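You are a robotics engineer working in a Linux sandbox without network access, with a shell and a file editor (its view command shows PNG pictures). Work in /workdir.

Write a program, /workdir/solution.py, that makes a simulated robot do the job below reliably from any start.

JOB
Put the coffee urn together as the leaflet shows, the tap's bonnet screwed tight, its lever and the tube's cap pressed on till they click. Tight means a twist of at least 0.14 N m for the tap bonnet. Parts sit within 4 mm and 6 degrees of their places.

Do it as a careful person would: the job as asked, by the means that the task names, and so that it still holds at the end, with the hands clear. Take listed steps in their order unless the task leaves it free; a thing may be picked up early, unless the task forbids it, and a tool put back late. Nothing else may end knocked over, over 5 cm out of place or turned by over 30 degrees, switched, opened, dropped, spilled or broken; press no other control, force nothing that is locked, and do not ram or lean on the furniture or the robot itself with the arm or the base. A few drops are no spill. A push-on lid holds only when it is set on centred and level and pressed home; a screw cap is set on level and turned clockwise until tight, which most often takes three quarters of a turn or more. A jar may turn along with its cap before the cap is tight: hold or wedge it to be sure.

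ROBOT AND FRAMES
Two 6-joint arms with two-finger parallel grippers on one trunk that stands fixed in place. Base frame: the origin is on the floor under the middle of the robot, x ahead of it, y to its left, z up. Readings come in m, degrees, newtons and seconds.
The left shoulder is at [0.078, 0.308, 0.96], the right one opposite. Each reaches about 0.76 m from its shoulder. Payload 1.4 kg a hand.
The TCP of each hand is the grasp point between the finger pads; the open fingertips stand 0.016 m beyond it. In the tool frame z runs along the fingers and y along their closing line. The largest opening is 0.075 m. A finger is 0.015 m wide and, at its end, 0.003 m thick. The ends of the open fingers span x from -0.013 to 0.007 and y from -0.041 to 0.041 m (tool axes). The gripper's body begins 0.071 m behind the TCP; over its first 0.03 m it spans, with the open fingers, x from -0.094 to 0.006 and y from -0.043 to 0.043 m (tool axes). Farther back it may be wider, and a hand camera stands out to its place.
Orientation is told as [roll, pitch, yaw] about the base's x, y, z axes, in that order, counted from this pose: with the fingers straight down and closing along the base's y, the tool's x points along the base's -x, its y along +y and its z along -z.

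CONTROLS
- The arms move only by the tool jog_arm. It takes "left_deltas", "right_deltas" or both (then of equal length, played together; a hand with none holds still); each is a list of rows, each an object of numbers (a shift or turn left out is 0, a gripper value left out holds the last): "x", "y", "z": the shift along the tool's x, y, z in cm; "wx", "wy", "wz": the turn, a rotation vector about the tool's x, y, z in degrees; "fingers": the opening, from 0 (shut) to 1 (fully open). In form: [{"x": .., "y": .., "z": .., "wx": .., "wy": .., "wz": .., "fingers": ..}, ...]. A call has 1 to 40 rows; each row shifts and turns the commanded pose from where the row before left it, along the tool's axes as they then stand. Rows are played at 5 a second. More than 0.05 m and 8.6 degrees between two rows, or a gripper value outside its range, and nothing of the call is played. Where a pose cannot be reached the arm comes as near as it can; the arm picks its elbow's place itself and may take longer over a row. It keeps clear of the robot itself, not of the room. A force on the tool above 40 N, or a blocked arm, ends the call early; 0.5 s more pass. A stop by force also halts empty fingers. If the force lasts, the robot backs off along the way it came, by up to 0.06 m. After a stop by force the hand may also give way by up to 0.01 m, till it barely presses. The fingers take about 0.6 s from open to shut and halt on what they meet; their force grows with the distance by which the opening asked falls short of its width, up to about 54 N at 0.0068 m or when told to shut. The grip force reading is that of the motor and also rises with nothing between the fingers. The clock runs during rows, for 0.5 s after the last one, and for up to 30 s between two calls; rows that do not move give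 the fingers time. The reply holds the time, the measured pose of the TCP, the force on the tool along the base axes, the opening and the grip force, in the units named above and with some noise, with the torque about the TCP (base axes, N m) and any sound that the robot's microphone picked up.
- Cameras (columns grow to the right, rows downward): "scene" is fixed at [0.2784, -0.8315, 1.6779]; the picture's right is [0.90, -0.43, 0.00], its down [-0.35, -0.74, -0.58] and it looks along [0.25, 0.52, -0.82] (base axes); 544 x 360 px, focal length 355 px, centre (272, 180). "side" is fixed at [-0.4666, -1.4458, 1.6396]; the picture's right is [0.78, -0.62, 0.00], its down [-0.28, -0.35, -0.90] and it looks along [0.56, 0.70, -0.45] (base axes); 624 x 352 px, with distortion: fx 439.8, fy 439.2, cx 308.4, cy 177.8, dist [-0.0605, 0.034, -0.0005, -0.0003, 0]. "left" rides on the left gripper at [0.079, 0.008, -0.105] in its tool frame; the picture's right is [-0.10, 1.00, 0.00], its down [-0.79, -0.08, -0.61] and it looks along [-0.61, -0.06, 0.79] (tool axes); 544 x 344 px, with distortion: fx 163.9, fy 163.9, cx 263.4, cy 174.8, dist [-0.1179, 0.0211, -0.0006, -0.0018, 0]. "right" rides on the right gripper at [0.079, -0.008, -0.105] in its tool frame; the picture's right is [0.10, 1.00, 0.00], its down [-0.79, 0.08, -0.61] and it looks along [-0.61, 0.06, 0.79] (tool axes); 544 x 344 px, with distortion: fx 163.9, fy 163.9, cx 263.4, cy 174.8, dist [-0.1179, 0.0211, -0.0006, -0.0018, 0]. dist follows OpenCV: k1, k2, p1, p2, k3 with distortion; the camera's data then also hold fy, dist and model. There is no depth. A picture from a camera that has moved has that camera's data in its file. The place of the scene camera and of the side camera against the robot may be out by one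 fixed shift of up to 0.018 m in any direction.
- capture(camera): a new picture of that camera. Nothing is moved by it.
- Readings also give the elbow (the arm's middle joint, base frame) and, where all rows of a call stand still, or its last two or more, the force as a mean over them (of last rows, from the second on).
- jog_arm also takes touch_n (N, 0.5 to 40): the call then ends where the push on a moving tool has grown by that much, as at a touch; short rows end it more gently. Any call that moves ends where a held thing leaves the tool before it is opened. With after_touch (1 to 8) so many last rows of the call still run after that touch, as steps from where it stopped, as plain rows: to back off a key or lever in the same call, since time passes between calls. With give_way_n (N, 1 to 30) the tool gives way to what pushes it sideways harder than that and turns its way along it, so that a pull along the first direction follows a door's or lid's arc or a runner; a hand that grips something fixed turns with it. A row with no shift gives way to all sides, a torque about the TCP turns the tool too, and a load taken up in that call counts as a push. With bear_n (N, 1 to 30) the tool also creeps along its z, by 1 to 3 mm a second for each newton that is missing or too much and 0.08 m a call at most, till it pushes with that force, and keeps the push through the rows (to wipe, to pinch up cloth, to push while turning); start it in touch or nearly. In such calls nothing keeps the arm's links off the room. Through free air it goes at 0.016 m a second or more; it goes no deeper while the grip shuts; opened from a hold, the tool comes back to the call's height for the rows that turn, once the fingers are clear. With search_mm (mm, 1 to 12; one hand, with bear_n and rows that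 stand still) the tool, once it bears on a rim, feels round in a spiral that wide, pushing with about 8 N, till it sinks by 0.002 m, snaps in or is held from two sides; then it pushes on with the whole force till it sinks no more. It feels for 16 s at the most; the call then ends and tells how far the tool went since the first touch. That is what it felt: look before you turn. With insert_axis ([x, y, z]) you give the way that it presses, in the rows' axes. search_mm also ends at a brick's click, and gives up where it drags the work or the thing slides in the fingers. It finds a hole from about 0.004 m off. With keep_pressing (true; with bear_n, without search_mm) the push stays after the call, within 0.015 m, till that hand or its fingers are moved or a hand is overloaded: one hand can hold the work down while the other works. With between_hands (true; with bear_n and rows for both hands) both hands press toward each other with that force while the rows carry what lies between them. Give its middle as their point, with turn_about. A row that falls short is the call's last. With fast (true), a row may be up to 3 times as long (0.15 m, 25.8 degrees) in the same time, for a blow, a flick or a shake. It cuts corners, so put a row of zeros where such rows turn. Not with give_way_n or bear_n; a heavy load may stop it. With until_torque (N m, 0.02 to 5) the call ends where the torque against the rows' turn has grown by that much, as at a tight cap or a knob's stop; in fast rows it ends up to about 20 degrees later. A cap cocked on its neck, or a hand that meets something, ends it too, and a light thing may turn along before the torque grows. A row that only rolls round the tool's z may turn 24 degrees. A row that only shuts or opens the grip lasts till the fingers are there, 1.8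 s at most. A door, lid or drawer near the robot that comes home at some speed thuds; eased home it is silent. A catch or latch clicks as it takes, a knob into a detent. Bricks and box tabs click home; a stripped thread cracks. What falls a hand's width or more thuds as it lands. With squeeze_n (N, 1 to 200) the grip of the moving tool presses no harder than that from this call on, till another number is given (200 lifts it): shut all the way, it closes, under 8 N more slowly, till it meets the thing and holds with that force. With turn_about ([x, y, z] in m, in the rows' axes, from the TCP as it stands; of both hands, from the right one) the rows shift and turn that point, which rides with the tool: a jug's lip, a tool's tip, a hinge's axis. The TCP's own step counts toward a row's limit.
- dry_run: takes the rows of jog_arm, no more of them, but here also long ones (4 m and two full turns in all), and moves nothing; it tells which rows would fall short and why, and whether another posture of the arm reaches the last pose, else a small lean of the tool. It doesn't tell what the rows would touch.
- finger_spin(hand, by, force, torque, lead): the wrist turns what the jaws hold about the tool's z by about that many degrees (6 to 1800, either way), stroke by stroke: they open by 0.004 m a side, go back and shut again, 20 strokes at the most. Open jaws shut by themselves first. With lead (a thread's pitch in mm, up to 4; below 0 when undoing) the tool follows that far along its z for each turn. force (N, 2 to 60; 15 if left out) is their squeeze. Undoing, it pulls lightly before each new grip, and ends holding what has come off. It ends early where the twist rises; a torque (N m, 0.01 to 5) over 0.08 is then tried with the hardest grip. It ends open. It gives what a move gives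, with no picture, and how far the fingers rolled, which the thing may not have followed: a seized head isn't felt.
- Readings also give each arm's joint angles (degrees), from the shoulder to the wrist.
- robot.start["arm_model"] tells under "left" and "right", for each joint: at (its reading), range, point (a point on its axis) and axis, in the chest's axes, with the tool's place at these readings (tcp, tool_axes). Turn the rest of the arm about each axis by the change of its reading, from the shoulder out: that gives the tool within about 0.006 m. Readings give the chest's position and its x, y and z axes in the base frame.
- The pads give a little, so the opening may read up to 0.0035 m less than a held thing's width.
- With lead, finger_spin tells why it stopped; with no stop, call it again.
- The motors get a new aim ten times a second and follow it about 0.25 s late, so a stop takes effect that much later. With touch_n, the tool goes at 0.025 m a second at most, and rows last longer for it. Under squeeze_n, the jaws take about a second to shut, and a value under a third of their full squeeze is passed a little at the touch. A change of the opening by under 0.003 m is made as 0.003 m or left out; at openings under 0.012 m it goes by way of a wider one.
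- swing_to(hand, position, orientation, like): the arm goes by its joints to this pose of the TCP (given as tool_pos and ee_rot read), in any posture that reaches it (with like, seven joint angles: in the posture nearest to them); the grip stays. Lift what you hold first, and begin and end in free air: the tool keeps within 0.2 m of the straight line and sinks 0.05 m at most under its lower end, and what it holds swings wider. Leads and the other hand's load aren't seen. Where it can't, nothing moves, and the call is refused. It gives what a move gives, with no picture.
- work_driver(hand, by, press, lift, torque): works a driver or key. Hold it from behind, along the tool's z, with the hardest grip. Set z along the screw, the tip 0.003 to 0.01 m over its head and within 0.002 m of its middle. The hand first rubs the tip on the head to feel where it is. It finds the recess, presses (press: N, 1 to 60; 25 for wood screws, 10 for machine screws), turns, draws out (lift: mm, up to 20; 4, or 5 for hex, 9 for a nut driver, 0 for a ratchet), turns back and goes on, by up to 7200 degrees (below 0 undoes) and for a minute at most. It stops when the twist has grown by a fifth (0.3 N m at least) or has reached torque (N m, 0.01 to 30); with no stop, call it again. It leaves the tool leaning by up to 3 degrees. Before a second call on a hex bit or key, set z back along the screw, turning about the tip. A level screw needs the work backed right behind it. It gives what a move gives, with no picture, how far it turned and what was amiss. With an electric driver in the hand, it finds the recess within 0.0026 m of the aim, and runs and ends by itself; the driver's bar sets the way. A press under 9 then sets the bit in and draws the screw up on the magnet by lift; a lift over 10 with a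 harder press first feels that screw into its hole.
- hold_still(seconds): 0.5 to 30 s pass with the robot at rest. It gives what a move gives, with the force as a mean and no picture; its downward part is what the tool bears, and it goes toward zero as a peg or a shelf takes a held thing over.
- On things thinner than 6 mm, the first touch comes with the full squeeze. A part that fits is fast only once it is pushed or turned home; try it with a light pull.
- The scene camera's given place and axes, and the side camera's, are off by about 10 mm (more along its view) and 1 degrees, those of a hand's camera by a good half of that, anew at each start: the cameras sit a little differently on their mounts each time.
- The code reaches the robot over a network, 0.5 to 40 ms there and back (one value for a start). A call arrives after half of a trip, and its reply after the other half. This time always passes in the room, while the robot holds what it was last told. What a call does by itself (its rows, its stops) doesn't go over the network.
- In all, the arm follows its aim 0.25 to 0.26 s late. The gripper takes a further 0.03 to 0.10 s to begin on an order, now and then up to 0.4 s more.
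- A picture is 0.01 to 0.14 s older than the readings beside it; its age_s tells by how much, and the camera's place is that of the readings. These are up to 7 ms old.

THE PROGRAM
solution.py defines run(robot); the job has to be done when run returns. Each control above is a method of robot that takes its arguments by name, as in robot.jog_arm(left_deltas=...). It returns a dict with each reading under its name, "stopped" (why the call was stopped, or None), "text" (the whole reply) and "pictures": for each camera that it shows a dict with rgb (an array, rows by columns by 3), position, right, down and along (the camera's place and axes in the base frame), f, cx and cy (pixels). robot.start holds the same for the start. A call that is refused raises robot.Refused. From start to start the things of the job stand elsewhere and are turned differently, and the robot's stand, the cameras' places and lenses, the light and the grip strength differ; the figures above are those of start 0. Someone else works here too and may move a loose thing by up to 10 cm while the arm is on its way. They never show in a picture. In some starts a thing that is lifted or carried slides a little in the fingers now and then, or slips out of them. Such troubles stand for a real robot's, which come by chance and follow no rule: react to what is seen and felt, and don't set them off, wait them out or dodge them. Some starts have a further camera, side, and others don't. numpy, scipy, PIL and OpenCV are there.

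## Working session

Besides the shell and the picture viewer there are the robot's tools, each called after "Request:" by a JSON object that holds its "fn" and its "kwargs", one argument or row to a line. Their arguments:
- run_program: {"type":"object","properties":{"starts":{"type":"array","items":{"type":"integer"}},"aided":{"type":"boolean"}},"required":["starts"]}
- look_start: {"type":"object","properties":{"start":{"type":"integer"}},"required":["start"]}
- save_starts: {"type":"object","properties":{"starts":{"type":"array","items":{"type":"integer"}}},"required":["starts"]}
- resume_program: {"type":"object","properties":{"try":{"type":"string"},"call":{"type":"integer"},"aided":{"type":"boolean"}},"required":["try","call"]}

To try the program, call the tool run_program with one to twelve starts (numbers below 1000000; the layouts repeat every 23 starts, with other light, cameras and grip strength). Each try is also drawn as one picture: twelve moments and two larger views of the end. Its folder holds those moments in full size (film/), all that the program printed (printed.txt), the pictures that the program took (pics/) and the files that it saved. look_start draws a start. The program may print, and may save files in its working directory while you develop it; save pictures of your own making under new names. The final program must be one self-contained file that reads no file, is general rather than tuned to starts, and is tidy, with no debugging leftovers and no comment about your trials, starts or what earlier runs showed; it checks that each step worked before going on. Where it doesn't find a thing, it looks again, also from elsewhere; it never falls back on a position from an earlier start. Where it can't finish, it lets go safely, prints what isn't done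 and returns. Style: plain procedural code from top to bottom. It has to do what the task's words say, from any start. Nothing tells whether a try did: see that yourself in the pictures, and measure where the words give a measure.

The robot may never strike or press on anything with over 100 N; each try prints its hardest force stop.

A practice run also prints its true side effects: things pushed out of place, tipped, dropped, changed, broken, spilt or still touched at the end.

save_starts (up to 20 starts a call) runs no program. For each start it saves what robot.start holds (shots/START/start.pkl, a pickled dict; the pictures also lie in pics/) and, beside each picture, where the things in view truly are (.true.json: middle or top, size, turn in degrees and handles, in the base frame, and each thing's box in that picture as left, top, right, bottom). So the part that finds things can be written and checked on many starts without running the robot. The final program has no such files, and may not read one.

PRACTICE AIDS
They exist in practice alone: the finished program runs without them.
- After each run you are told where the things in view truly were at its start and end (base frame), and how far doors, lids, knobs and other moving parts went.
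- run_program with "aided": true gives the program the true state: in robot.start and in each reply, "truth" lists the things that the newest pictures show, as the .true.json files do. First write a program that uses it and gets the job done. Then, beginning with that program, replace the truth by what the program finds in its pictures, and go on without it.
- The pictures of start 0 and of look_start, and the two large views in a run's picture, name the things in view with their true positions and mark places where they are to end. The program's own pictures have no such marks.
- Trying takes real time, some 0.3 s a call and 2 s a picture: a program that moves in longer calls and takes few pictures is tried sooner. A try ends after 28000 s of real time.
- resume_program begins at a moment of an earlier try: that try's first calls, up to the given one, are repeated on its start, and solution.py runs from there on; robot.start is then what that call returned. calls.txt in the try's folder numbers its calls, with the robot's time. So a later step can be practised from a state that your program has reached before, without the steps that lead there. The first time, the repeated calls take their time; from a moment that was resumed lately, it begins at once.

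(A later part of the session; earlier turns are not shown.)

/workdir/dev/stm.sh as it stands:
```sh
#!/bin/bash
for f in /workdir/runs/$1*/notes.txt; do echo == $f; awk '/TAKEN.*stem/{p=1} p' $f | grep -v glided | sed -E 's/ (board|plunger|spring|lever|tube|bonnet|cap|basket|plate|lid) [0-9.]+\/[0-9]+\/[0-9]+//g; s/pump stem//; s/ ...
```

Request:
{"fn": "run_program", "kwargs": {
  "starts": [172,440,441,442,443,444,445,446,447,448,449,450],
  "aided": true
}}

```text
start 172: the program ran to its end; ended at 314 s after 181 calls; force stops 0; side effects: none; picture: runs/081_start172/film.png
truly, at the start (base frame, m): coffee urn middle [0.664, -0.117, 0.87], turned -91.0 degrees; tap plunger middle [0.408, 0.284, 0.789], turned -55.0 degrees; tap spring middle [0.439, 0.239, 0.77], turned -55.0 degrees; sight tube middle [0.505, 0.145, 0.831], turned -55.0 degrees; pump stem middle [0.433, -0.268, 0.835], turned 22.0 degrees; coffee basket middle [0.676, -0.358, 0.775], turned -76.0 degrees; spreader plate middle [0.53, -0.596, 0.748], turned -168.0 degrees; urn lid middle [0.782, 0.186, 0.764], turned 118.0 degrees; tap bonnet middle [0.457, -0.077, 0.749], turned -73.0 degrees; tap lever middle [0.473, 0.191, 0.788], turned -55.0 degrees; tube cap middle [0.525, -0.451, 0.752], turned 10.0 degrees; tap parts board middle [0.456, 0.214, 0.756], turned -55.0 degrees
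truly, at the end (base frame, m): coffee urn middle [0.499, -0.055, 0.87], turned -108.0 degrees; tap plunger middle [0.408, 0.284, 0.789], turned -55.0 degrees; tap spring middle [0.439, 0.239, 0.77], turned -55.0 degrees; sight tube middle [0.505, 0.145, 0.831], turned -55.0 degrees; pump stem middle [0.538, -0.068, 0.885], turned 32.0 degrees; coffee basket middle [0.676, -0.358, 0.775], turned -76.0 degrees; spreader plate middle [0.53, -0.596, 0.748], turned -168.0 degrees; urn lid middle [0.782, 0.186, 0.764], turned 118.0 degrees; tap bonnet middle [0.507, -0.361, 0.749], turned -93.0 degrees; tap lever middle [0.473, 0.191, 0.788], turned -55.0 degrees; tube cap middle [0.525, -0.451, 0.752], turned 10.0 degrees; tap parts board middle [0.456, 0.214, 0.756], turned -55.0 degrees
left []

start 440: the program ran to its end; ended at 172 s after 95 calls; force stops 0; side effects: none; picture: runs/081_start440/film.png
truly, at the start (base frame, m): coffee urn middle [0.634, -0.005, 0.87], turned -96.0 degrees; tap plunger middle [0.399, 0.29, 0.789], turned -93.0 degrees; tap spring middle [0.396, 0.235, 0.77], turned -93.0 degrees; sight tube middle [0.39, 0.12, 0.831], turned -93.0 degrees; pump stem middle [0.343, -0.273, 0.835], turned 157.0 degrees; coffee basket middle [0.583, -0.282, 0.775], turned 83.0 degrees; spreader plate middle [0.437, -0.515, 0.748], turned 114.0 degrees; urn lid middle [0.729, 0.268, 0.764], turned -113.0 degrees; tap bonnet middle [0.363, -0.157, 0.749], turned 75.0 degrees; tap lever middle [0.393, 0.177, 0.788], turned -93.0 degrees; tube cap middle [0.481, -0.175, 0.752], turned -108.0 degrees; tap parts board middle [0.394, 0.205, 0.756], turned -93.0 degrees
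truly, at the end (base frame, m): coffee urn middle [0.518, -0.044, 0.87], turned -85.0 degrees; tap plunger middle [0.399, 0.29, 0.789], turned -93.0 degrees; sight tube middle [0.39, 0.12, 0.831], turned -93.0 degrees; pump stem middle [0.559, -0.04, 0.885], turned 151.0 degrees; coffee basket middle [0.583, -0.282, 0.775], turned 83.0 degrees; spreader plate middle [0.437, -0.515, 0.748], turned 114.0 degrees; urn lid middle [0.729, 0.268, 0.764], turned -113.0 degrees; tap bonnet middle [0.363, -0.157, 0.749], turned 75.0 degrees; tap lever middle [0.393, 0.177, 0.788], turned -93.0 degrees; tube cap middle [0.481, -0.175, 0.752], turned -108.0 degrees; tap parts board middle [0.394, 0.205, 0.756], turned -93.0 degrees
left []

start 441: the program ran to its end; ended at 433 s after 261 calls; force stops 0; side effects: none; picture: runs/081_start441/film.png
truly, at the start (base frame, m): coffee urn middle [0.637, 0.149, 0.87], turned 96.0 degrees; tap plunger middle [0.397, 0.396, 0.789], turned -85.0 degrees; tap spring middle [0.401, 0.341, 0.77], turned -85.0 degrees; sight tube middle [0.411, 0.227, 0.831], turned -85.0 degrees; pump stem middle [0.427, -0.193, 0.835], turned -180.0 degrees; coffee basket middle [0.612, -0.1, 0.775], turned -98.0 degrees; spreader plate middle [0.588, -0.328, 0.748], turned 59.0 degrees; urn lid middle [0.604, 0.41, 0.764], turned -91.0 degrees; tap bonnet middle [0.425, 0.537, 0.749], turned -2.0 degrees; tap lever middle [0.406, 0.284, 0.788], turned -85.0 degrees; tube cap middle [0.475, -0.051, 0.752], turned 126.0 degrees; tap parts board middle [0.404, 0.312, 0.756], turned -85.0 degrees
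truly, at the end (base frame, m): coffee urn middle [0.488, 0.116, 0.87], turned 174.0 degrees; tap plunger middle [0.397, 0.396, 0.789], turned -85.0 degrees; tap spring middle [0.401, 0.341, 0.77], turned -85.0 degrees; sight tube middle [0.411, 0.227, 0.831], turned -85.0 degrees; pump stem middle [0.482, 0.074, 0.885], turned -157.0 degrees; coffee basket middle [0.612, -0.1, 0.775], turned -98.0 degrees; spreader plate middle [0.588, -0.328, 0.748], turned 59.0 degrees; urn lid middle [0.604, 0.41, 0.764], turned -91.0 degrees; tap bonnet middle [0.425, 0.537, 0.749], turned -2.0 degrees; tap lever middle [0.406, 0.284, 0.788], turned -85.0 degrees; tube cap middle [0.5, -0.235, 0.752], turned 86.0 degrees; tap parts board middle [0.404, 0.312, 0.756], turned -85.0 degrees
left []

start 442: the program ran to its end; ended at 172 s after 96 calls; force stops 0; side effects: none; picture: runs/081_start442/film.png
truly, at the start (base frame, m): coffee urn middle [0.665, 0.142, 0.87], turned 178.0 degrees; tap plunger middle [0.343, 0.416, 0.789], turned -86.0 degrees; tap spring middle [0.347, 0.361, 0.77], turned -86.0 degrees; sight tube middle [0.356, 0.247, 0.831], turned -86.0 degrees; pump stem middle [0.419, 0.14, 0.835], turned -131.0 degrees; coffee basket middle [0.597, -0.119, 0.775], turned 180.0 degrees; spreader plate middle [0.532, -0.34, 0.748], turned -81.0 degrees; urn lid middle [0.625, 0.467, 0.764], turned 94.0 degrees; tap bonnet middle [0.43, 0.252, 0.749], turned 78.0 degrees; tap lever middle [0.352, 0.303, 0.788], turned -86.0 degrees; tube cap middle [0.381, 0.0, 0.752], turned 27.0 degrees; tap parts board middle [0.349, 0.331, 0.756], turned -86.0 degrees
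truly, at the end (base frame, m): coffee urn middle [0.587, 0.152, 0.87], turned -166.0 degrees; tap plunger middle [0.343, 0.416, 0.789], turned -86.0 degrees; tap spring middle [0.347, 0.361, 0.77], turned -86.0 degrees; sight tube middle [0.356, 0.247, 0.831], turned -86.0 degrees; pump stem middle [0.597, 0.112, 0.885], turned -153.0 degrees; coffee basket middle [0.597, -0.119, 0.775], turned 180.0 degrees; spreader plate middle [0.532, -0.34, 0.748], turned -81.0 degrees; urn lid middle [0.625, 0.467, 0.764], turned 94.0 degrees; tap bonnet middle [0.43, 0.252, 0.749], turned 78.0 degrees; tap lever middle [0.352, 0.303, 0.788], turned -86.0 degrees; tube cap middle [0.381, 0.0, 0.752], turned 27.0 degrees; tap parts board middle [0.349, 0.331, 0.756], turned -86.0 degrees
left []

start 443: the program ran to its end; ended at 294 s after 169 calls; force stops 0; side effects: none; picture: runs/081_start443/film.png
truly, at the start (base frame, m): coffee urn middle [0.701, -0.04, 0.87], turned -166.0 degrees; tap plunger middle [0.44, 0.278, 0.789], turned -99.0 degrees; tap spring middle [0.432, 0.223, 0.77], turned -99.0 degrees; sight tube middle [0.414, 0.11, 0.831], turned -99.0 degrees; pump stem middle [0.447, -0.232, 0.835], turned -171.0 degrees; coffee basket middle [0.626, -0.325, 0.775], turned -179.0 degrees; spreader plate middle [0.467, -0.529, 0.748], turned 26.0 degrees; urn lid middle [0.666, 0.293, 0.764], turned -86.0 degrees; tap bonnet middle [0.475, -0.133, 0.749], turned -70.0 degrees; tap lever middle [0.423, 0.166, 0.788], turned -99.0 degrees; tube cap middle [0.418, -0.043, 0.752], turned 118.0 degrees; tap parts board middle [0.427, 0.194, 0.756], turned -99.0 degrees
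truly, at the end (base frame, m): coffee urn middle [0.558, 0.008, 0.87], turned 168.0 degrees; tap plunger middle [0.44, 0.278, 0.789], turned -99.0 degrees; tap spring middle [0.432, 0.223, 0.77], turned -99.0 degrees; sight tube middle [0.414, 0.11, 0.831], turned -99.0 degrees; pump stem middle [0.549, -0.035, 0.885], turned -153.0 degrees; coffee basket middle [0.626, -0.325, 0.775], turned -179.0 degrees; spreader plate middle [0.467, -0.529, 0.748], turned 26.0 degrees; urn lid middle [0.666, 0.293, 0.764], turned -86.0 degrees; tap bonnet middle [0.475, -0.133, 0.749], turned -70.0 degrees; tap lever middle [0.423, 0.166, 0.788], turned -99.0 degrees; tube cap middle [0.418, -0.043, 0.752], turned 118.0 degrees; tap parts board middle [0.427, 0.194, 0.756], turned -99.0 degrees
left []

start 444: the program ran to its end; ended at 235 s after 132 calls; force stops 0; side effects: none; picture: runs/081_start444/film.png
truly, at the start (base frame, m): coffee urn middle [0.607, 0.006, 0.87], turned -87.0 degrees; tap plunger middle [0.405, 0.433, 0.789], turned -73.0 degrees; tap spring middle [0.421, 0.381, 0.77], turned -73.0 degrees; sight tube middle [0.455, 0.271, 0.831], turned -73.0 degrees; pump stem middle [0.515, -0.211, 0.835], turned 54.0 degrees; coffee basket middle [0.701, -0.264, 0.775], turned 140.0 degrees; spreader plate middle [0.556, -0.468, 0.748], turned 170.0 degrees; urn lid middle [0.63, 0.411, 0.764], turned -125.0 degrees; tap bonnet middle [0.534, 0.202, 0.749], turned 54.0 degrees; tap lever middle [0.438, 0.325, 0.788], turned -73.0 degrees; tube cap middle [0.399, 0.065, 0.752], turned -163.0 degrees; tap parts board middle [0.43, 0.352, 0.756], turned -73.0 degrees
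truly, at the end (base frame, m): coffee urn middle [0.512, -0.024, 0.87], turned -89.0 degrees; tap plunger middle [0.405, 0.433, 0.789], turned -73.0 degrees; tap spring middle [0.421, 0.381, 0.77], turned -73.0 degrees; sight tube middle [0.455, 0.271, 0.831], turned -73.0 degrees; pump stem middle [0.554, -0.023, 0.885], turned 75.0 degrees; coffee basket middle [0.701, -0.264, 0.775], turned 140.0 degrees; spreader plate middle [0.556, -0.468, 0.748], turned 170.0 degrees; urn lid middle [0.63, 0.411, 0.764], turned -125.0 degrees; tap bonnet middle [0.534, 0.202, 0.749], turned 54.0 degrees; tap lever middle [0.438, 0.325, 0.788], turned -73.0 degrees; tube cap middle [0.399, 0.065, 0.752], turned -163.0 degrees
left []

start 445: the program ran to its end; ended at 179 s after 95 calls; force stops 0; side effects: none; picture: runs/081_start445/film.png
truly, at the start (base frame, m): coffee urn middle [0.627, 0.124, 0.87], turned -177.0 degrees; tap plunger middle [0.36, 0.349, 0.789], turned -96.0 degrees; tap spring middle [0.354, 0.295, 0.77], turned -96.0 degrees; sight tube middle [0.341, 0.18, 0.831], turned -96.0 degrees; pump stem middle [0.487, -0.181, 0.835], turned 147.0 degrees; coffee basket middle [0.655, -0.182, 0.775], turned 114.0 degrees; spreader plate middle [0.461, -0.361, 0.748], turned 154.0 degrees; urn lid middle [0.606, 0.44, 0.764], turned 52.0 degrees; tap bonnet middle [0.43, 0.358, 0.749], turned 92.0 degrees; tap lever middle [0.348, 0.237, 0.788], turned -96.0 degrees; tube cap middle [0.404, 0.088, 0.752], turned -82.0 degrees; tap parts board middle [0.351, 0.265, 0.756], turned -96.0 degrees
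truly, at the end (base frame, m): coffee urn middle [0.519, 0.049, 0.87], turned -146.0 degrees; tap plunger middle [0.36, 0.349, 0.789], turned -96.0 degrees; tap spring middle [0.354, 0.295, 0.77], turned -96.0 degrees; sight tube middle [0.341, 0.18, 0.831], turned -96.0 degrees; pump stem middle [0.542, 0.014, 0.885], turned 153.0 degrees; coffee basket middle [0.655, -0.182, 0.775], turned 114.0 degrees; spreader plate middle [0.461, -0.361, 0.748], turned 154.0 degrees; urn lid middle [0.606, 0.44, 0.764], turned 52.0 degrees; tap bonnet middle [0.43, 0.358, 0.749], turned 92.0 degrees; tap lever middle [0.348, 0.237, 0.788], turned -96.0 degrees; tube cap middle [0.404, 0.088, 0.752], turned -82.0 degrees; tap parts board middle [0.351, 0.265, 0.756], turned -96.0 degrees
left []

start 446: the program ran to its end; ended at 229 s after 133 calls; force stops 0; side effects: none; picture: runs/081_start446/film.png
truly, at the start (base frame, m): coffee urn middle [0.644, -0.012, 0.87], turned -15.0 degrees; tap plunger middle [0.453, 0.37, 0.789], turned -110.0 degrees; tap spring middle [0.434, 0.318, 0.77], turned -110.0 degrees; sight tube middle [0.395, 0.21, 0.831], turned -110.0 degrees; pump stem middle [0.336, -0.242, 0.835], turned 37.0 degrees; coffee basket middle [0.648, -0.383, 0.775], turned -74.0 degrees; spreader plate middle [0.414, -0.503, 0.748], turned -67.0 degrees; urn lid middle [0.712, 0.324, 0.764], turned -103.0 degrees; tap bonnet middle [0.431, -0.114, 0.749], turned 150.0 degrees; tap lever middle [0.414, 0.263, 0.788], turned -110.0 degrees; tube cap middle [0.49, -0.232, 0.752], turned 117.0 degrees; tap parts board middle [0.424, 0.29, 0.756], turned -110.0 degrees
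truly, at the end (base frame, m): coffee urn middle [0.507, -0.017, 0.87], turned -72.0 degrees; tap plunger middle [0.453, 0.37, 0.789], turned -110.0 degrees; tap spring middle [0.434, 0.318, 0.77], turned -110.0 degrees; sight tube middle [0.395, 0.21, 0.831], turned -110.0 degrees; pump stem middle [0.547, -0.005, 0.885], turned 24.0 degrees; coffee basket middle [0.648, -0.383, 0.775], turned -74.0 degrees; spreader plate middle [0.414, -0.503, 0.748], turned -67.0 degrees; urn lid middle [0.712, 0.324, 0.764], turned -103.0 degrees; tap bonnet middle [0.431, -0.114, 0.749], turned 150.0 degrees; tap lever middle [0.414, 0.263, 0.788], turned -110.0 degrees; tube cap middle [0.49, -0.232, 0.752], turned 117.0 degrees; tap parts board middle [0.424, 0.29, 0.756], turned -110.0 degrees
left []

start 447: the program ran to its end; ended at 308 s after 187 calls; force stops 0; side effects: none; picture: runs/081_start447/film.png
truly, at the start (base frame, m): coffee urn middle [0.662, -0.1, 0.87], turned -94.0 degrees; tap plunger middle [0.461, 0.192, 0.789], turned -90.0 degrees; tap spring middle [0.461, 0.137, 0.77], turned -90.0 degrees; sight tube middle [0.462, 0.022, 0.831], turned -90.0 degrees; pump stem middle [0.394, -0.271, 0.835], turned 127.0 degrees; coffee basket middle [0.571, -0.327, 0.775], turned 2.0 degrees; spreader plate middle [0.496, -0.535, 0.748], turned 176.0 degrees; urn lid middle [0.723, 0.232, 0.764], turned -112.0 degrees; tap bonnet middle [0.492, 0.301, 0.749], turned -42.0 degrees; tap lever middle [0.462, 0.079, 0.788], turned -90.0 degrees; tube cap middle [0.41, -0.129, 0.752], turned -64.0 degrees; tap parts board middle [0.462, 0.107, 0.756], turned -90.0 degrees
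truly, at the end (base frame, m): coffee urn middle [0.482, -0.114, 0.87], turned -79.0 degrees; tap plunger middle [0.461, 0.192, 0.789], turned -90.0 degrees; tap spring middle [0.461, 0.137, 0.77], turned -90.0 degrees; sight tube middle [0.462, 0.022, 0.831], turned -90.0 degrees; pump stem middle [0.523, -0.106, 0.885], turned 147.0 degrees; coffee basket middle [0.571, -0.327, 0.775], turned 2.0 degrees; spreader plate middle [0.496, -0.535, 0.748], turned 176.0 degrees; urn lid middle [0.723, 0.232, 0.764], turned -112.0 degrees; tap bonnet middle [0.492, 0.301, 0.749], turned -42.0 degrees; tap lever middle [0.462, 0.079, 0.788], turned -90.0 degrees; tube cap middle [0.41, -0.401, 0.752], turned -104.0 degrees; tap parts board middle [0.462, 0.107, 0.756], turned -90.0 degrees
left []

start 448: the program ran to its end; ended at 321 s after 182 calls; force stops 0; side effects: none; picture: runs/081_start448/film.png
truly, at the start (base frame, m): coffee urn middle [0.664, -0.117, 0.87], turned -91.0 degrees; tap plunger middle [0.408, 0.284, 0.789], turned -55.0 degrees; tap spring middle [0.439, 0.239, 0.77], turned -55.0 degrees; sight tube middle [0.505, 0.145, 0.831], turned -55.0 degrees; pump stem middle [0.433, -0.268, 0.835], turned 22.0 degrees; coffee basket middle [0.676, -0.358, 0.775], turned -76.0 degrees; spreader plate middle [0.53, -0.596, 0.748], turned -168.0 degrees; urn lid middle [0.782, 0.186, 0.764], turned 118.0 degrees; tap bonnet middle [0.457, -0.077, 0.749], turned -73.0 degrees; tap lever middle [0.473, 0.191, 0.788], turned -55.0 degrees; tube cap middle [0.525, -0.451, 0.752], turned 10.0 degrees; tap parts board middle [0.456, 0.214, 0.756], turned -55.0 degrees
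truly, at the end (base frame, m): coffee urn middle [0.495, -0.062, 0.87], turned -114.0 degrees; tap plunger middle [0.408, 0.284, 0.789], turned -55.0 degrees; sight tube middle [0.505, 0.145, 0.831], turned -55.0 degrees; pump stem middle [0.534, -0.079, 0.885], turned 28.0 degrees; coffee basket middle [0.676, -0.358, 0.775], turned -76.0 degrees; spreader plate middle [0.53, -0.596, 0.748], turned -168.0 degrees; urn lid middle [0.782, 0.186, 0.764], turned 118.0 degrees; tap bonnet middle [0.52, -0.34, 0.749], turned -83.0 degrees; tap lever middle [0.473, 0.191, 0.788], turned -55.0 degrees; tube cap middle [0.525, -0.451, 0.752], turned 10.0 degrees; tap parts board middle [0.456, 0.214, 0.756], turned -55.0 degrees
left []

start 449: the program ran to its end; ended at 357 s after 193 calls; force stops 0; side effects: none; picture: runs/081_start449/film.png
truly, at the start (base frame, m): coffee urn middle [0.709, 0.136, 0.87], turned -48.0 degrees; tap plunger middle [0.445, 0.339, 0.789], turned -82.0 degrees; tap spring middle [0.453, 0.285, 0.77], turned -82.0 degrees; sight tube middle [0.468, 0.171, 0.831], turned -82.0 degrees; pump stem middle [0.481, -0.019, 0.835], turned -73.0 degrees; coffee basket middle [0.693, -0.202, 0.775], turned -100.0 degrees; spreader plate middle [0.516, -0.301, 0.748], turned -161.0 degrees; urn lid middle [0.715, 0.537, 0.764], turned -178.0 degrees; tap bonnet middle [0.484, 0.498, 0.749], turned 107.0 degrees; tap lever middle [0.46, 0.227, 0.788], turned -82.0 degrees; tube cap middle [0.463, -0.148, 0.752], turned -161.0 degrees; tap parts board middle [0.457, 0.255, 0.756], turned -82.0 degrees
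truly, at the end (base frame, m): coffee urn middle [0.488, -0.041, 0.87], turned -55.0 degrees; tap plunger middle [0.445, 0.339, 0.789], turned -82.0 degrees; tap spring middle [0.453, 0.285, 0.77], turned -82.0 degrees; sight tube middle [0.468, 0.171, 0.831], turned -82.0 degrees; pump stem middle [0.808, -0.35, 0.757], turned -113.0 degrees; coffee basket middle [0.693, -0.201, 0.775], turned -100.0 degrees; spreader plate middle [0.516, -0.301, 0.748], turned -161.0 degrees; urn lid middle [0.715, 0.537, 0.764], turned -178.0 degrees; tap bonnet middle [0.484, 0.498, 0.749], turned 107.0 degrees; tap lever middle [0.46, 0.227, 0.788], turned -82.0 degrees; tube cap middle [0.463, -0.148, 0.752], turned -161.0 degrees
Setback: the right arm was stopped: stopped in row 8 (right hand): the held thing left the tool; the commanded pose is now the measured one
Setback: the pump stem has slipped out of the right hand
Setback: the pump stem cannot be taken so that it goes in
left ['pump stem']

start 450: the program ran to its end; ended at 162 s after 92 calls; force stops 0; side effects: none; picture: runs/081_start450/film.png
truly, at the start (base frame, m): coffee urn middle [0.56, 0.549, 0.87], turned 145.0 degrees; tap plunger middle [0.076, 0.565, 0.789], turned -51.0 degrees; tap spring middle [0.11, 0.522, 0.77], turned -51.0 degrees; sight tube middle [0.183, 0.433, 0.831], turned -51.0 degrees; pump stem middle [0.368, 0.362, 0.835], turned 57.0 degrees; coffee basket middle [0.51, 0.196, 0.775], turned 129.0 degrees; spreader plate middle [0.684, 0.025, 0.748], turned 2.0 degrees; urn lid middle [0.344, 0.779, 0.764], turned 51.0 degrees; tap bonnet middle [0.185, 0.558, 0.749], turned -162.0 degrees; tap lever middle [0.147, 0.477, 0.788], turned -51.0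 degrees; tube cap middle [0.259, 0.484, 0.752], turned -171.0 degrees; tap parts board middle [0.129, 0.499, 0.756], turned -51.0 degrees
truly, at the end (base frame, m): coffee urn middle [0.515, 0.48, 0.87], turned -158.0 degrees; tap plunger middle [0.076, 0.565, 0.789], turned -51.0 degrees; tap spring middle [0.11, 0.522, 0.77], turned -51.0 degrees; sight tube middle [0.183, 0.433, 0.831], turned -51.0 degrees; pump stem middle [0.53, 0.44, 0.885], turned 69.0 degrees; coffee basket middle [0.51, 0.196, 0.775], turned 129.0 degrees; spreader plate middle [0.684, 0.025, 0.748], turned 2.0 degrees; urn lid middle [0.344, 0.779, 0.764], turned 51.0 degrees; tap bonnet middle [0.185, 0.558, 0.749], turned -162.0 degrees; tap lever middle [0.147, 0.477, 0.788], turned -51.0 degrees; tube cap middle [0.259, 0.484, 0.752], turned -171.0 degrees; leaflet middle [0.891, 0.295, 0.873], turned -41.0 degrees
left []
```

```bash
cd /workdir && W=130 dev/stm.sh 081 | grep -E "==|TAKEN|aligned|LET GO|lowered" | head -90; echo; W=160 dev/stm.sh 081_start449 | tail -32
```

```text
== /workdir/runs/081_start172/notes.txt
160 289s TAKEN right pitch 45 [42.3 225.3 33.5] tilt 0.5 | [41.3 224.8] z [33. 224.] tilt 1 
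174 309s aligned up 8 est -0.5 0.7 true -0.6 1.1 tilt 0 pitch 45
176 311s lowered left -0.2 [-0.6 -0.1 51.8] tilt 0.2 | [1. -0.6] z [52. 242.] tilt 0 
180 314s LET GO [1.2 0.3 52.5] tilt 0.1 | [0.7 0.3] z [50. 240.] tilt 0 
== /workdir/runs/081_start440/notes.txt
74 145s TAKEN right pitch 50 [238.6 212.6 33.3] tilt 0.3 | [237.1 212.8] z [32. 223.] tilt 1 
89 168s aligned up 10 est -0.9 0.0 true -1.4 1.0 tilt 1 pitch 49
90 170s lowered left -0.3 [-0.9 0. 51.8] tilt 0.4 | [0.6 -1.4] z [51. 241.] tilt 0 
94 172s LET GO [-1. 0.1 51.8] tilt 0.4 | [0.6 -0.4] z [50. 240.] tilt 0 
== /workdir/runs/081_start441/notes.txt
241 411s TAKEN right pitch 50 [-271.8 29.2 33.1] tilt 0.3 | [-272.1 30.4] z [32. 223.] tilt 1 
255 429s aligned up 8 est -0.8 -0.4 true -2.1 0.1 tilt 0 pitch 50
256 430s lowered left 0.7 [-0.1 0. 52.7] tilt 0.1 | [-0.5 0.6] z [52. 242.] tilt 0 
260 433s LET GO [0.5 -0.4 53.9] tilt 0.2 | [-0.6 1.6] z [50. 240.] tilt 0 
== /workdir/runs/081_start442/notes.txt
76 148s TAKEN left pitch 55 [75.3 165.7 30.8] tilt 0.4 | [74. 166.2] z [31. 222.] tilt 0 
90 168s aligned up 10 est 0.7 0.6 true -1.9 3.2 tilt 0 pitch 56
91 170s lowered left 1.3 [-2.7 0.3 53.4] tilt 0.5 | [1.6 -0.3] z [53. 243.] tilt 0 
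95 172s LET GO [-1.6 -1.1 53.3] tilt 0.5 | [0.6 -0. ] z [50. 240.] tilt 0 
== /workdir/runs/081_start443/notes.txt
148 267s TAKEN right pitch 50 [-213.3 63.4 34. ] tilt 0.4 | [-215.4 60.8] z [33. 224.] tilt 1 
162 288s aligned up 8 est -0.8 -1.1 true -0.8 -0.8 tilt 1 pitch 50
164 291s lowered left -0.1 [-1.2 -0.7 51.9] tilt 0.1 | [-0.9 -0.9] z [51. 242.] tilt 0 
168 294s LET GO [-0.8 -0.3 51.6] tilt 0.1 | [-2.1 -0.1] z [50. 240.] tilt 0 
== /workdir/runs/081_start444/notes.txt
110 206s TAKEN right pitch 50 [43. 186.9 30.7] tilt 0.6 | [43.1 187. ] z [30. 221.] tilt 1 
125 229s aligned up 8 est -1.5 0.6 true -1.1 -0.2 tilt 1 pitch 50
127 232s lowered left -0.8 [0.3 0.5 51.2] tilt 0.0 | [-0.2 -0.3] z [51. 241.] tilt 1 
131 235s LET GO [-0.2 -0.5 51.7] tilt 0.1 | [-0.2 -0.3] z [50. 240.] tilt 0 
== /workdir/runs/081_start445/notes.txt
74 149s TAKEN left pitch 50 [-129.9 153.5 33.9] tilt 0.2 | [-130.1 154.6] z [33. 224.] tilt 0 
89 174s aligned up 8 est -1.4 0.1 true -0.7 0.3 tilt 1 pitch 50
90 176s lowered left -0.0 [0.7 -0.4 52. ] tilt 0.2 | [-0.6 -0.3] z [51. 242.] tilt 0 
94 178s LET GO [0.6 -0.4 52. ] tilt 0.2 | [-0. 0.5] z [50. 240.] tilt 0 
== /workdir/runs/081_start446/notes.txt
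112 203s TAKEN right pitch 50 [274.3 162.2 33.8] tilt 0.2 | [274.3 162.1] z [32. 223.] tilt 0 
126 224s aligned up 9 est -1.9 -0.2 true -0.7 -1.8 tilt 0 pitch 50
128 226s lowered left -1.1 [0.6 0.5 50.9] tilt 0.1 | [-0.2 -0. ] z [50. 240.] tilt 0 
132 229s LET GO [1.1 -0.2 50.6] tilt 0.0 | [0.1 0.9] z [50. 240.] tilt 0 
== /workdir/runs/081_start447/notes.txt
167 286s TAKEN right pitch 40 [159.7 136.7 33.1] tilt 0.1 | [160.1 136.9] z [33. 223.] tilt 0 
181 304s aligned up 10 est -0.3 -0.2 true -0.1 0.0 tilt 0 pitch 40
182 306s lowered left -0.6 [0.4 0.2 51.4] tilt 0.1 | [0.3 1. ] z [51. 241.] tilt 0 
186 308s LET GO [0. 0.3 51.3] tilt 0.3 | [0.1 -0. ] z [50. 240.] tilt 0 
== /workdir/runs/081_start448/notes.txt
162 295s TAKEN right pitch 45 [19.6 214.6 33.8] tilt 0.1 | [16.5 214.2] z [33. 223.] tilt 0 
176 316s aligned up 7 est -1.2 -0.5 true -0.3 -1.0 tilt 0 pitch 45
177 318s lowered left 0.9 [0.7 0.1 52.8] tilt 0.2 | [-0.7 -0.3] z [52. 243.] tilt 0 
181 321s LET GO [0.3 -0.5 52.7] tilt 0.2 | [-0.7 -0.3] z [50. 240.] tilt 0 
== /workdir/runs/081_start449/notes.txt
32 76s TAKEN right pitch 80 [318.1 -40.9 31.6] tilt 0.7 | [317.1 -38. ] z [30. 221.] tilt 1 
37 85s lowered left 2.3 [432.6 351.2 1.6] tilt 0.7 | [428.4 353.1] z [0. 190.] tilt 0 
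39 87s LET GO [432.6 351.2 1.6] tilt 0.7 | [427.6 353.7] z [0. 190.] tilt 0 
127 226s TAKEN right pitch 50 [107.7 379.6 33. ] tilt 0.2 | [108. 379.1] z [31. 222.] tilt 1 
130 232s LET GO [19.7 294.1 0.8] tilt 0.1 | [-37.7 432. ] z [-25. 59.] tilt 97 
== /workdir/runs/081_start450/notes.txt
74 143s TAKEN left pitch 35 [-10.6 181.2 32.8] tilt 0.3 | [-12.1 181.4] z [33. 223.] tilt 0 
86 158s aligned up 10 est 0.7 0.4 true -1.1 -0.9 tilt 0 pitch 35
87 159s lowered left 0.1 [0. -0.8 52.1] tilt 0.2 | [-1.2 0.1] z [51. 242.] tilt 1 
91 162s LET GO [-0.1 -0.9 51.8] tilt 0.2 | [-0.9 1.1] z [50. 240.] tilt 0 

45 96s look right urn 0.79/260/1 
57 116s look left stem 0.96/51/0 !basket 0.53/47/0 
58 116s look right stem 0.78/50/1 
75 140s FIND coffee urn [0.6093 0.0169] -> (array([0.6155, 0.065 , 0.7399]), -124) true (array([0.615 , 0.0593, 0.74 ]), -125, 0)
75 140s HAULED right 0.0306 planned [0.614 0.0281] -136 urn est [0.6155 0.065 ] -124 true [0.615 0.0593] -125 tilt 0
78 153s look right urn 0.82/129/1 !tube 0.55/11/0 
80 155s look right urn 0.78/177/2 
94 177s look left stem 0.80/51/1 !basket 0.19/47/0 
95 177s look right stem 0.86/49/1 
112 201s FIND coffee urn [0.5387 0.0008] -> (array([0.5416, -0.003 , 0.74 ]), -147) true (array([0.5411, -0.0082, 0.74 ]), -147, 0)
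112 201s HAULED right 0.0306 planned [0.5329 0.0025] -144 urn est [0.5416 -0.003 ] -147 true [0.5411 -0.0082] -147 tilt 0
115 213s look left urn 0.78/280/0 stem 0.87/45/1 
116 213s look right urn 0.70/273/0 stem 0.84/76/0 
116 213s SEATED False [395.3 -48.9 0.2] [107. 380.7 1.1] tilt 0.2 | [106.3 380.2] z [0. 190.] tilt 0 
120 220s look right stem 0.89/64/1 
122 222s look right stem 0.86/91/0 
127 226s look right stem 0.91/109/1 | held err [-3.1 -5.9 -1. ] tilt est 0.2 true 1
127 226s TAKEN right pitch 50 [107.7 379.6 33. ] tilt 0.2 | [108. 379.1] z [31. 222.] tilt 1 
128 229s TROUBLE the right arm was stopped: stopped in row 8 (right hand): the held thing left the tool; the commanded pose is now the measured one ['put_in', '
130 232s LET GO [19.7 294.1 0.8] tilt 0.1 | [-37.7 432. ] z [-25. 59.] tilt 97 
130 232s TROUBLE the has slipped out of the right hand ['check_hold'] ['F [0.6, 1.0, 0.4] w 14.2 ', 'F [1.9, 0.2, -0.1] w 25.9 '] [('pump stem', [0.808, -0.35, 
133 237s look left urn 0.81/280/0 
134 237s look right urn 0.68/272/1 
156 282s RECOVER True 0.64(0.803 -0.339 0.757 t97 b-22) others ['0.73(0.811 -0.344 0.757 t97 b-22)', '0.72(0.812 -0.345 0.757 t97 b-22)', '0.71(0.812 -0.341 0.7
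156 282s SEATED False [375.9 -20.6 96.9] [20.6 347. 29.4] tilt 96.9 | [-37.7 432. ] z [-25. 59.] tilt 97 
159 310s look right urn 0.67/181/1 stem 0.57/40/1 
161 312s look right urn 0.84/172/1 stem 0.59/22/0 
175 333s look left !stem 0.00/27/0 !basket 0.13/47/0 
176 333s look right stem 0.63/46/0 
193 357s FIND coffee urn [0.5289 -0.0147] -> (array([0.5239, -0.0116, 0.74 ]), -144) true (array([0.5223, -0.017 , 0.74 ]), -145, 0)
193 357s HAULED right 0.0306 planned [0.5234 -0.0174] -146 urn est [0.5239 -0.0116] -144 true [0.5223 -0.017 ] -145 tilt 0
193 357s TROUBLE the cannot be taken so that it goes in ['fetch'] ['F [0.6, 0.5, 0.0] w 14.2 ', 'F [-0.3, -0.9, 1.8] w 13.9 '] []
```

View /workdir/runs/081_start449/film.png

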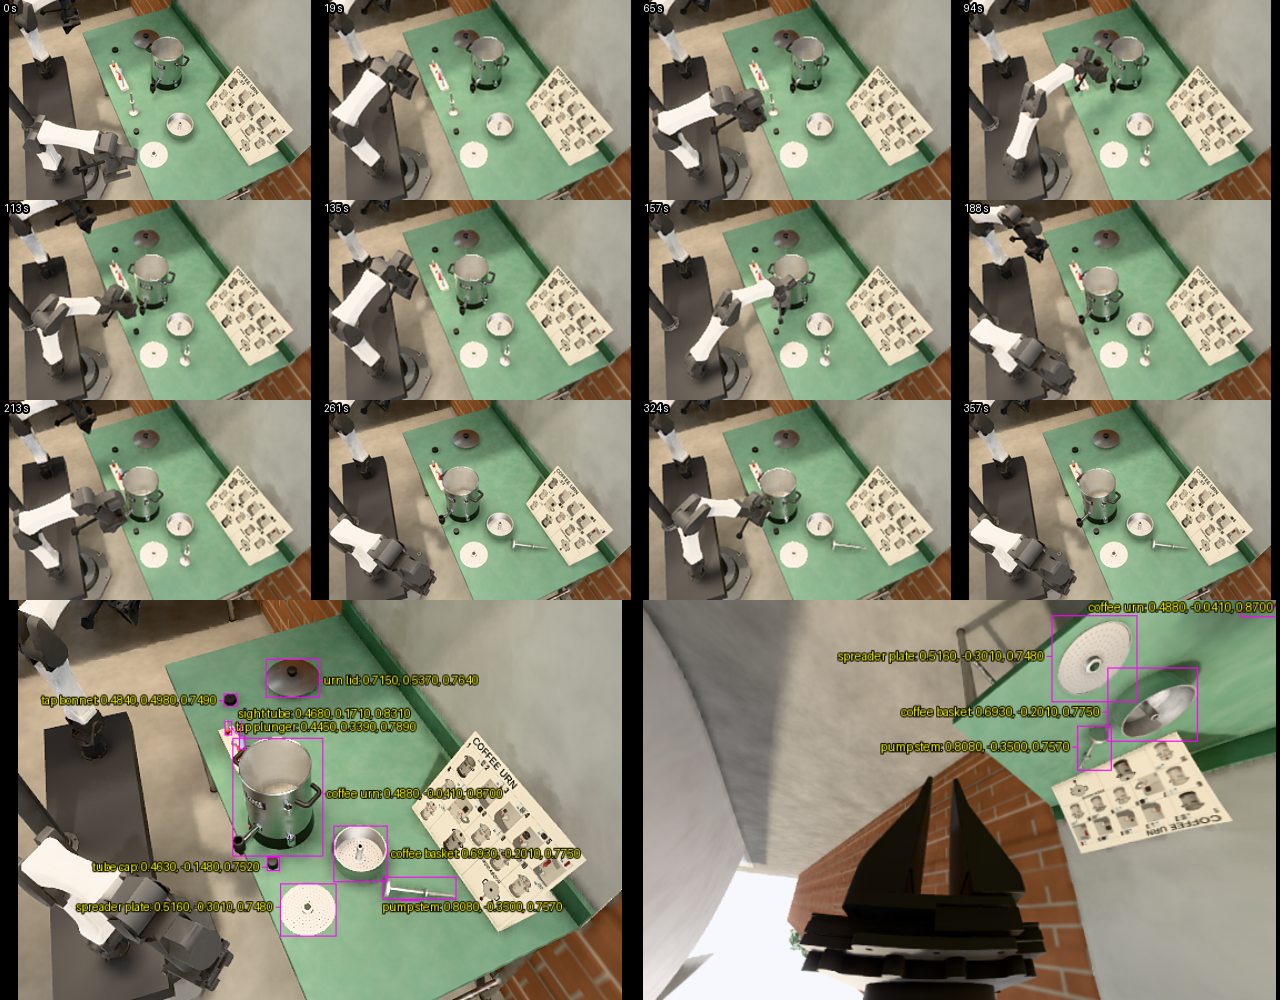

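```bash
cd /workdir && ls -t dev/*.py | head -30 | tr '\n' ' '; ls runs/081_start449; cat dev/load.py | cut -c1-160 | head -20; grep -n "STEM" src/b_shapes.py | cut -c1-240; sed -n 1,60p dev/ks.py | cut -c1-200
```

```text
dev/p2c.py dev/pv.py dev/ks.py dev/cand_074.py dev/rp.py dev/tools.py dev/kl.py dev/rc.py dev/st.py dev/ly.py dev/km.py dev/lows2.py dev/sv3.py dev/sv.py dev/hv.py dev/dbg.py dev/lg.py dev/shots.py dev/sv2.py dev/t10.py dev/ed.py dev/lows.py dev/ih.py dev/slips.py dev/shp2.py dev/tl.py dev/t9.py dev/shp.py dev/t8.py dev/t7.py calls.txt
ck0017.pkl
ck0112.pkl
ck0128.pkl
ck0130.pkl
ck0151.pkl
ck0156.pkl
ck0193.pkl
data.pkl
dbg
film
film.png
notes.txt
pics
printed.txt
solution.py
import glob as _g
for _f in sorted(_g.glob('/workdir/src/*.py'))+['/workdir/dev/tools.py']:
    exec(compile(open(_f).read(),_f,'exec'),globals())
32:GLASS, CAP, STEM, BASKET, SPREADER, LID = "sight tube", "tube cap", "pump stem", "coffee basket", "spreader plate", "urn lid"
34:WIDE, INNER = (BASKET, SPREADER, LID), (STEM, BASKET, SPREADER, LID)
54:    STEM: [tube(27.4, 0, 10.2, lip=STEEL), tube(4.9, 10.2, 190, sides=STEEL, top=STEEL), tube(13, 110, 112.6, lip=STEEL)],
# kinematic stand-in: tests the planning only
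import os; os.environ["KIN"]="1"
exec(open('/workdir/dev/load.py').read())
import sys, traceback
LAY=pickle.load(open('/workdir/dev/layouts.pkl','rb'))
class Kin:
    class Refused(Exception): pass
    def __init__(s):
        s.T={h:links(h,station(h,45))[3] for h in SIDE}; s.w={h:0.03 for h in SIDE}; s.t=0; s.start=dict(s.read(),pictures={c:dict(position=[0,0,0],right=[1,0,0],down=[0,1,0],along=[0,0,1]) for c in (
    def read(s,**k):
        r=dict(time=s.t,text='',stopped=None)
        for h in SIDE:
            T=s.T[h]; e=Rotation.from_matrix((T@turn('y',180))[:3,:3]).as_euler('xyz',degrees=True)
            r.update({h+'_tool_pos':T[:3,3],h+'_ee_rot':e,h+'_gripper_width':s.w[h],h+'_ft_force':[0,0,0],h+'_joint angles':np.insert(joints_for(h,T),2,0)})
        r.update(k); return r
    def jog_arm(s,**k):
        for h in SIDE:
            for row in k.get(h+'_deltas',()):
                d=np.array([row.get(a,0) for a in ('x','y','z','wx','wy','wz')],float)
                if length(d[:3])>5 or length(d[3:])>8.6: print('   ROW TOO LONG',d)
                s.T[h]=s.T[h]@nudge(np.r_[d[:3]/100,np.radians(d[3:])]); s.t+=0.2
                if slack(joints_for(h,s.T[h]))<-1: print('   OUT OF REACH',h,joints_for(h,s.T[h])); raise RuntimeError
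                if 'fingers' in row: s.w[h]=row['fingers']*OPEN or NOW['w']
        s.t+=0.5
        if 'until_torque' in k:
            s.turned+=sum(length(np.array([r.get(a,0) for a in('wx','wy','wz')])) for h in SIDE for r in k.get(h+'_deltas',())); EV.append('.')
            if s.turned>1080: return s.read(stopped='torque')
        return s.read(text='heard: snap' if 'bear_n' in k else '')
EV=[]
def look(hand,*first,**k): return {n:1.0 for n in first}
def take_stock():
    ASTRAY.clear()
    for h in SIDE: park(h,0)
def press_home(hand, clicks): return True
def pushing(hand,q,f): return links(hand,q)[3]
def report(t): raise t
def check_hold(hand): pass
_approach=approach
def approach(hand,name,hold,width):
    NOW['w']=width-0.016; _approach(hand,name,hold,width)
    EV.append('%s:%s%.0f'%(hand[0].upper(),name.split()[-1][:4],np.degrees(np.arccos(-(pose_of(name)@hold)[2,2]))))
_haul=haul
def haul(hand,hold,width,path):
    _haul(hand,hold,width,path); EV.append('(%s %.2f %.2f %.0f)'%('tap' if width>.02 else 'handle',*POSE[URN][:2,3],bearing(POSE[URN][:,0]))); TR.append(path)
_set_down=set_down
def set_down(hand,spot): n=HELD[hand]; _set_down(hand,spot); EV.append('(down %.2f %.2f)'%tuple(POSE[n][:2,3]))
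_dn=stroke_lid_near
def stroke_lid_near():
    r=_dn(); EV.append('(drawn %s)'%r); return r
_orbit=orbit
def orbit(hand,name,degrees,drop=0.0,**k):
    went,st=_orbit(hand,name,degrees,drop,**k)
    return (-5 if st else went),st
_ds=drop_spring
def drop_spring(hand,spin):
    NOW['w']=0.0077; return _ds(hand,spin)
TR=[]
def setup(s,jit=0):
    robot=Kin(); begin(robot); EV.clear(); TR.clear()
    R=np.random.default_rng(s); G=standing(*R.normal(0,0.015*jit,2),R.normal(0,2*jit),0)
```

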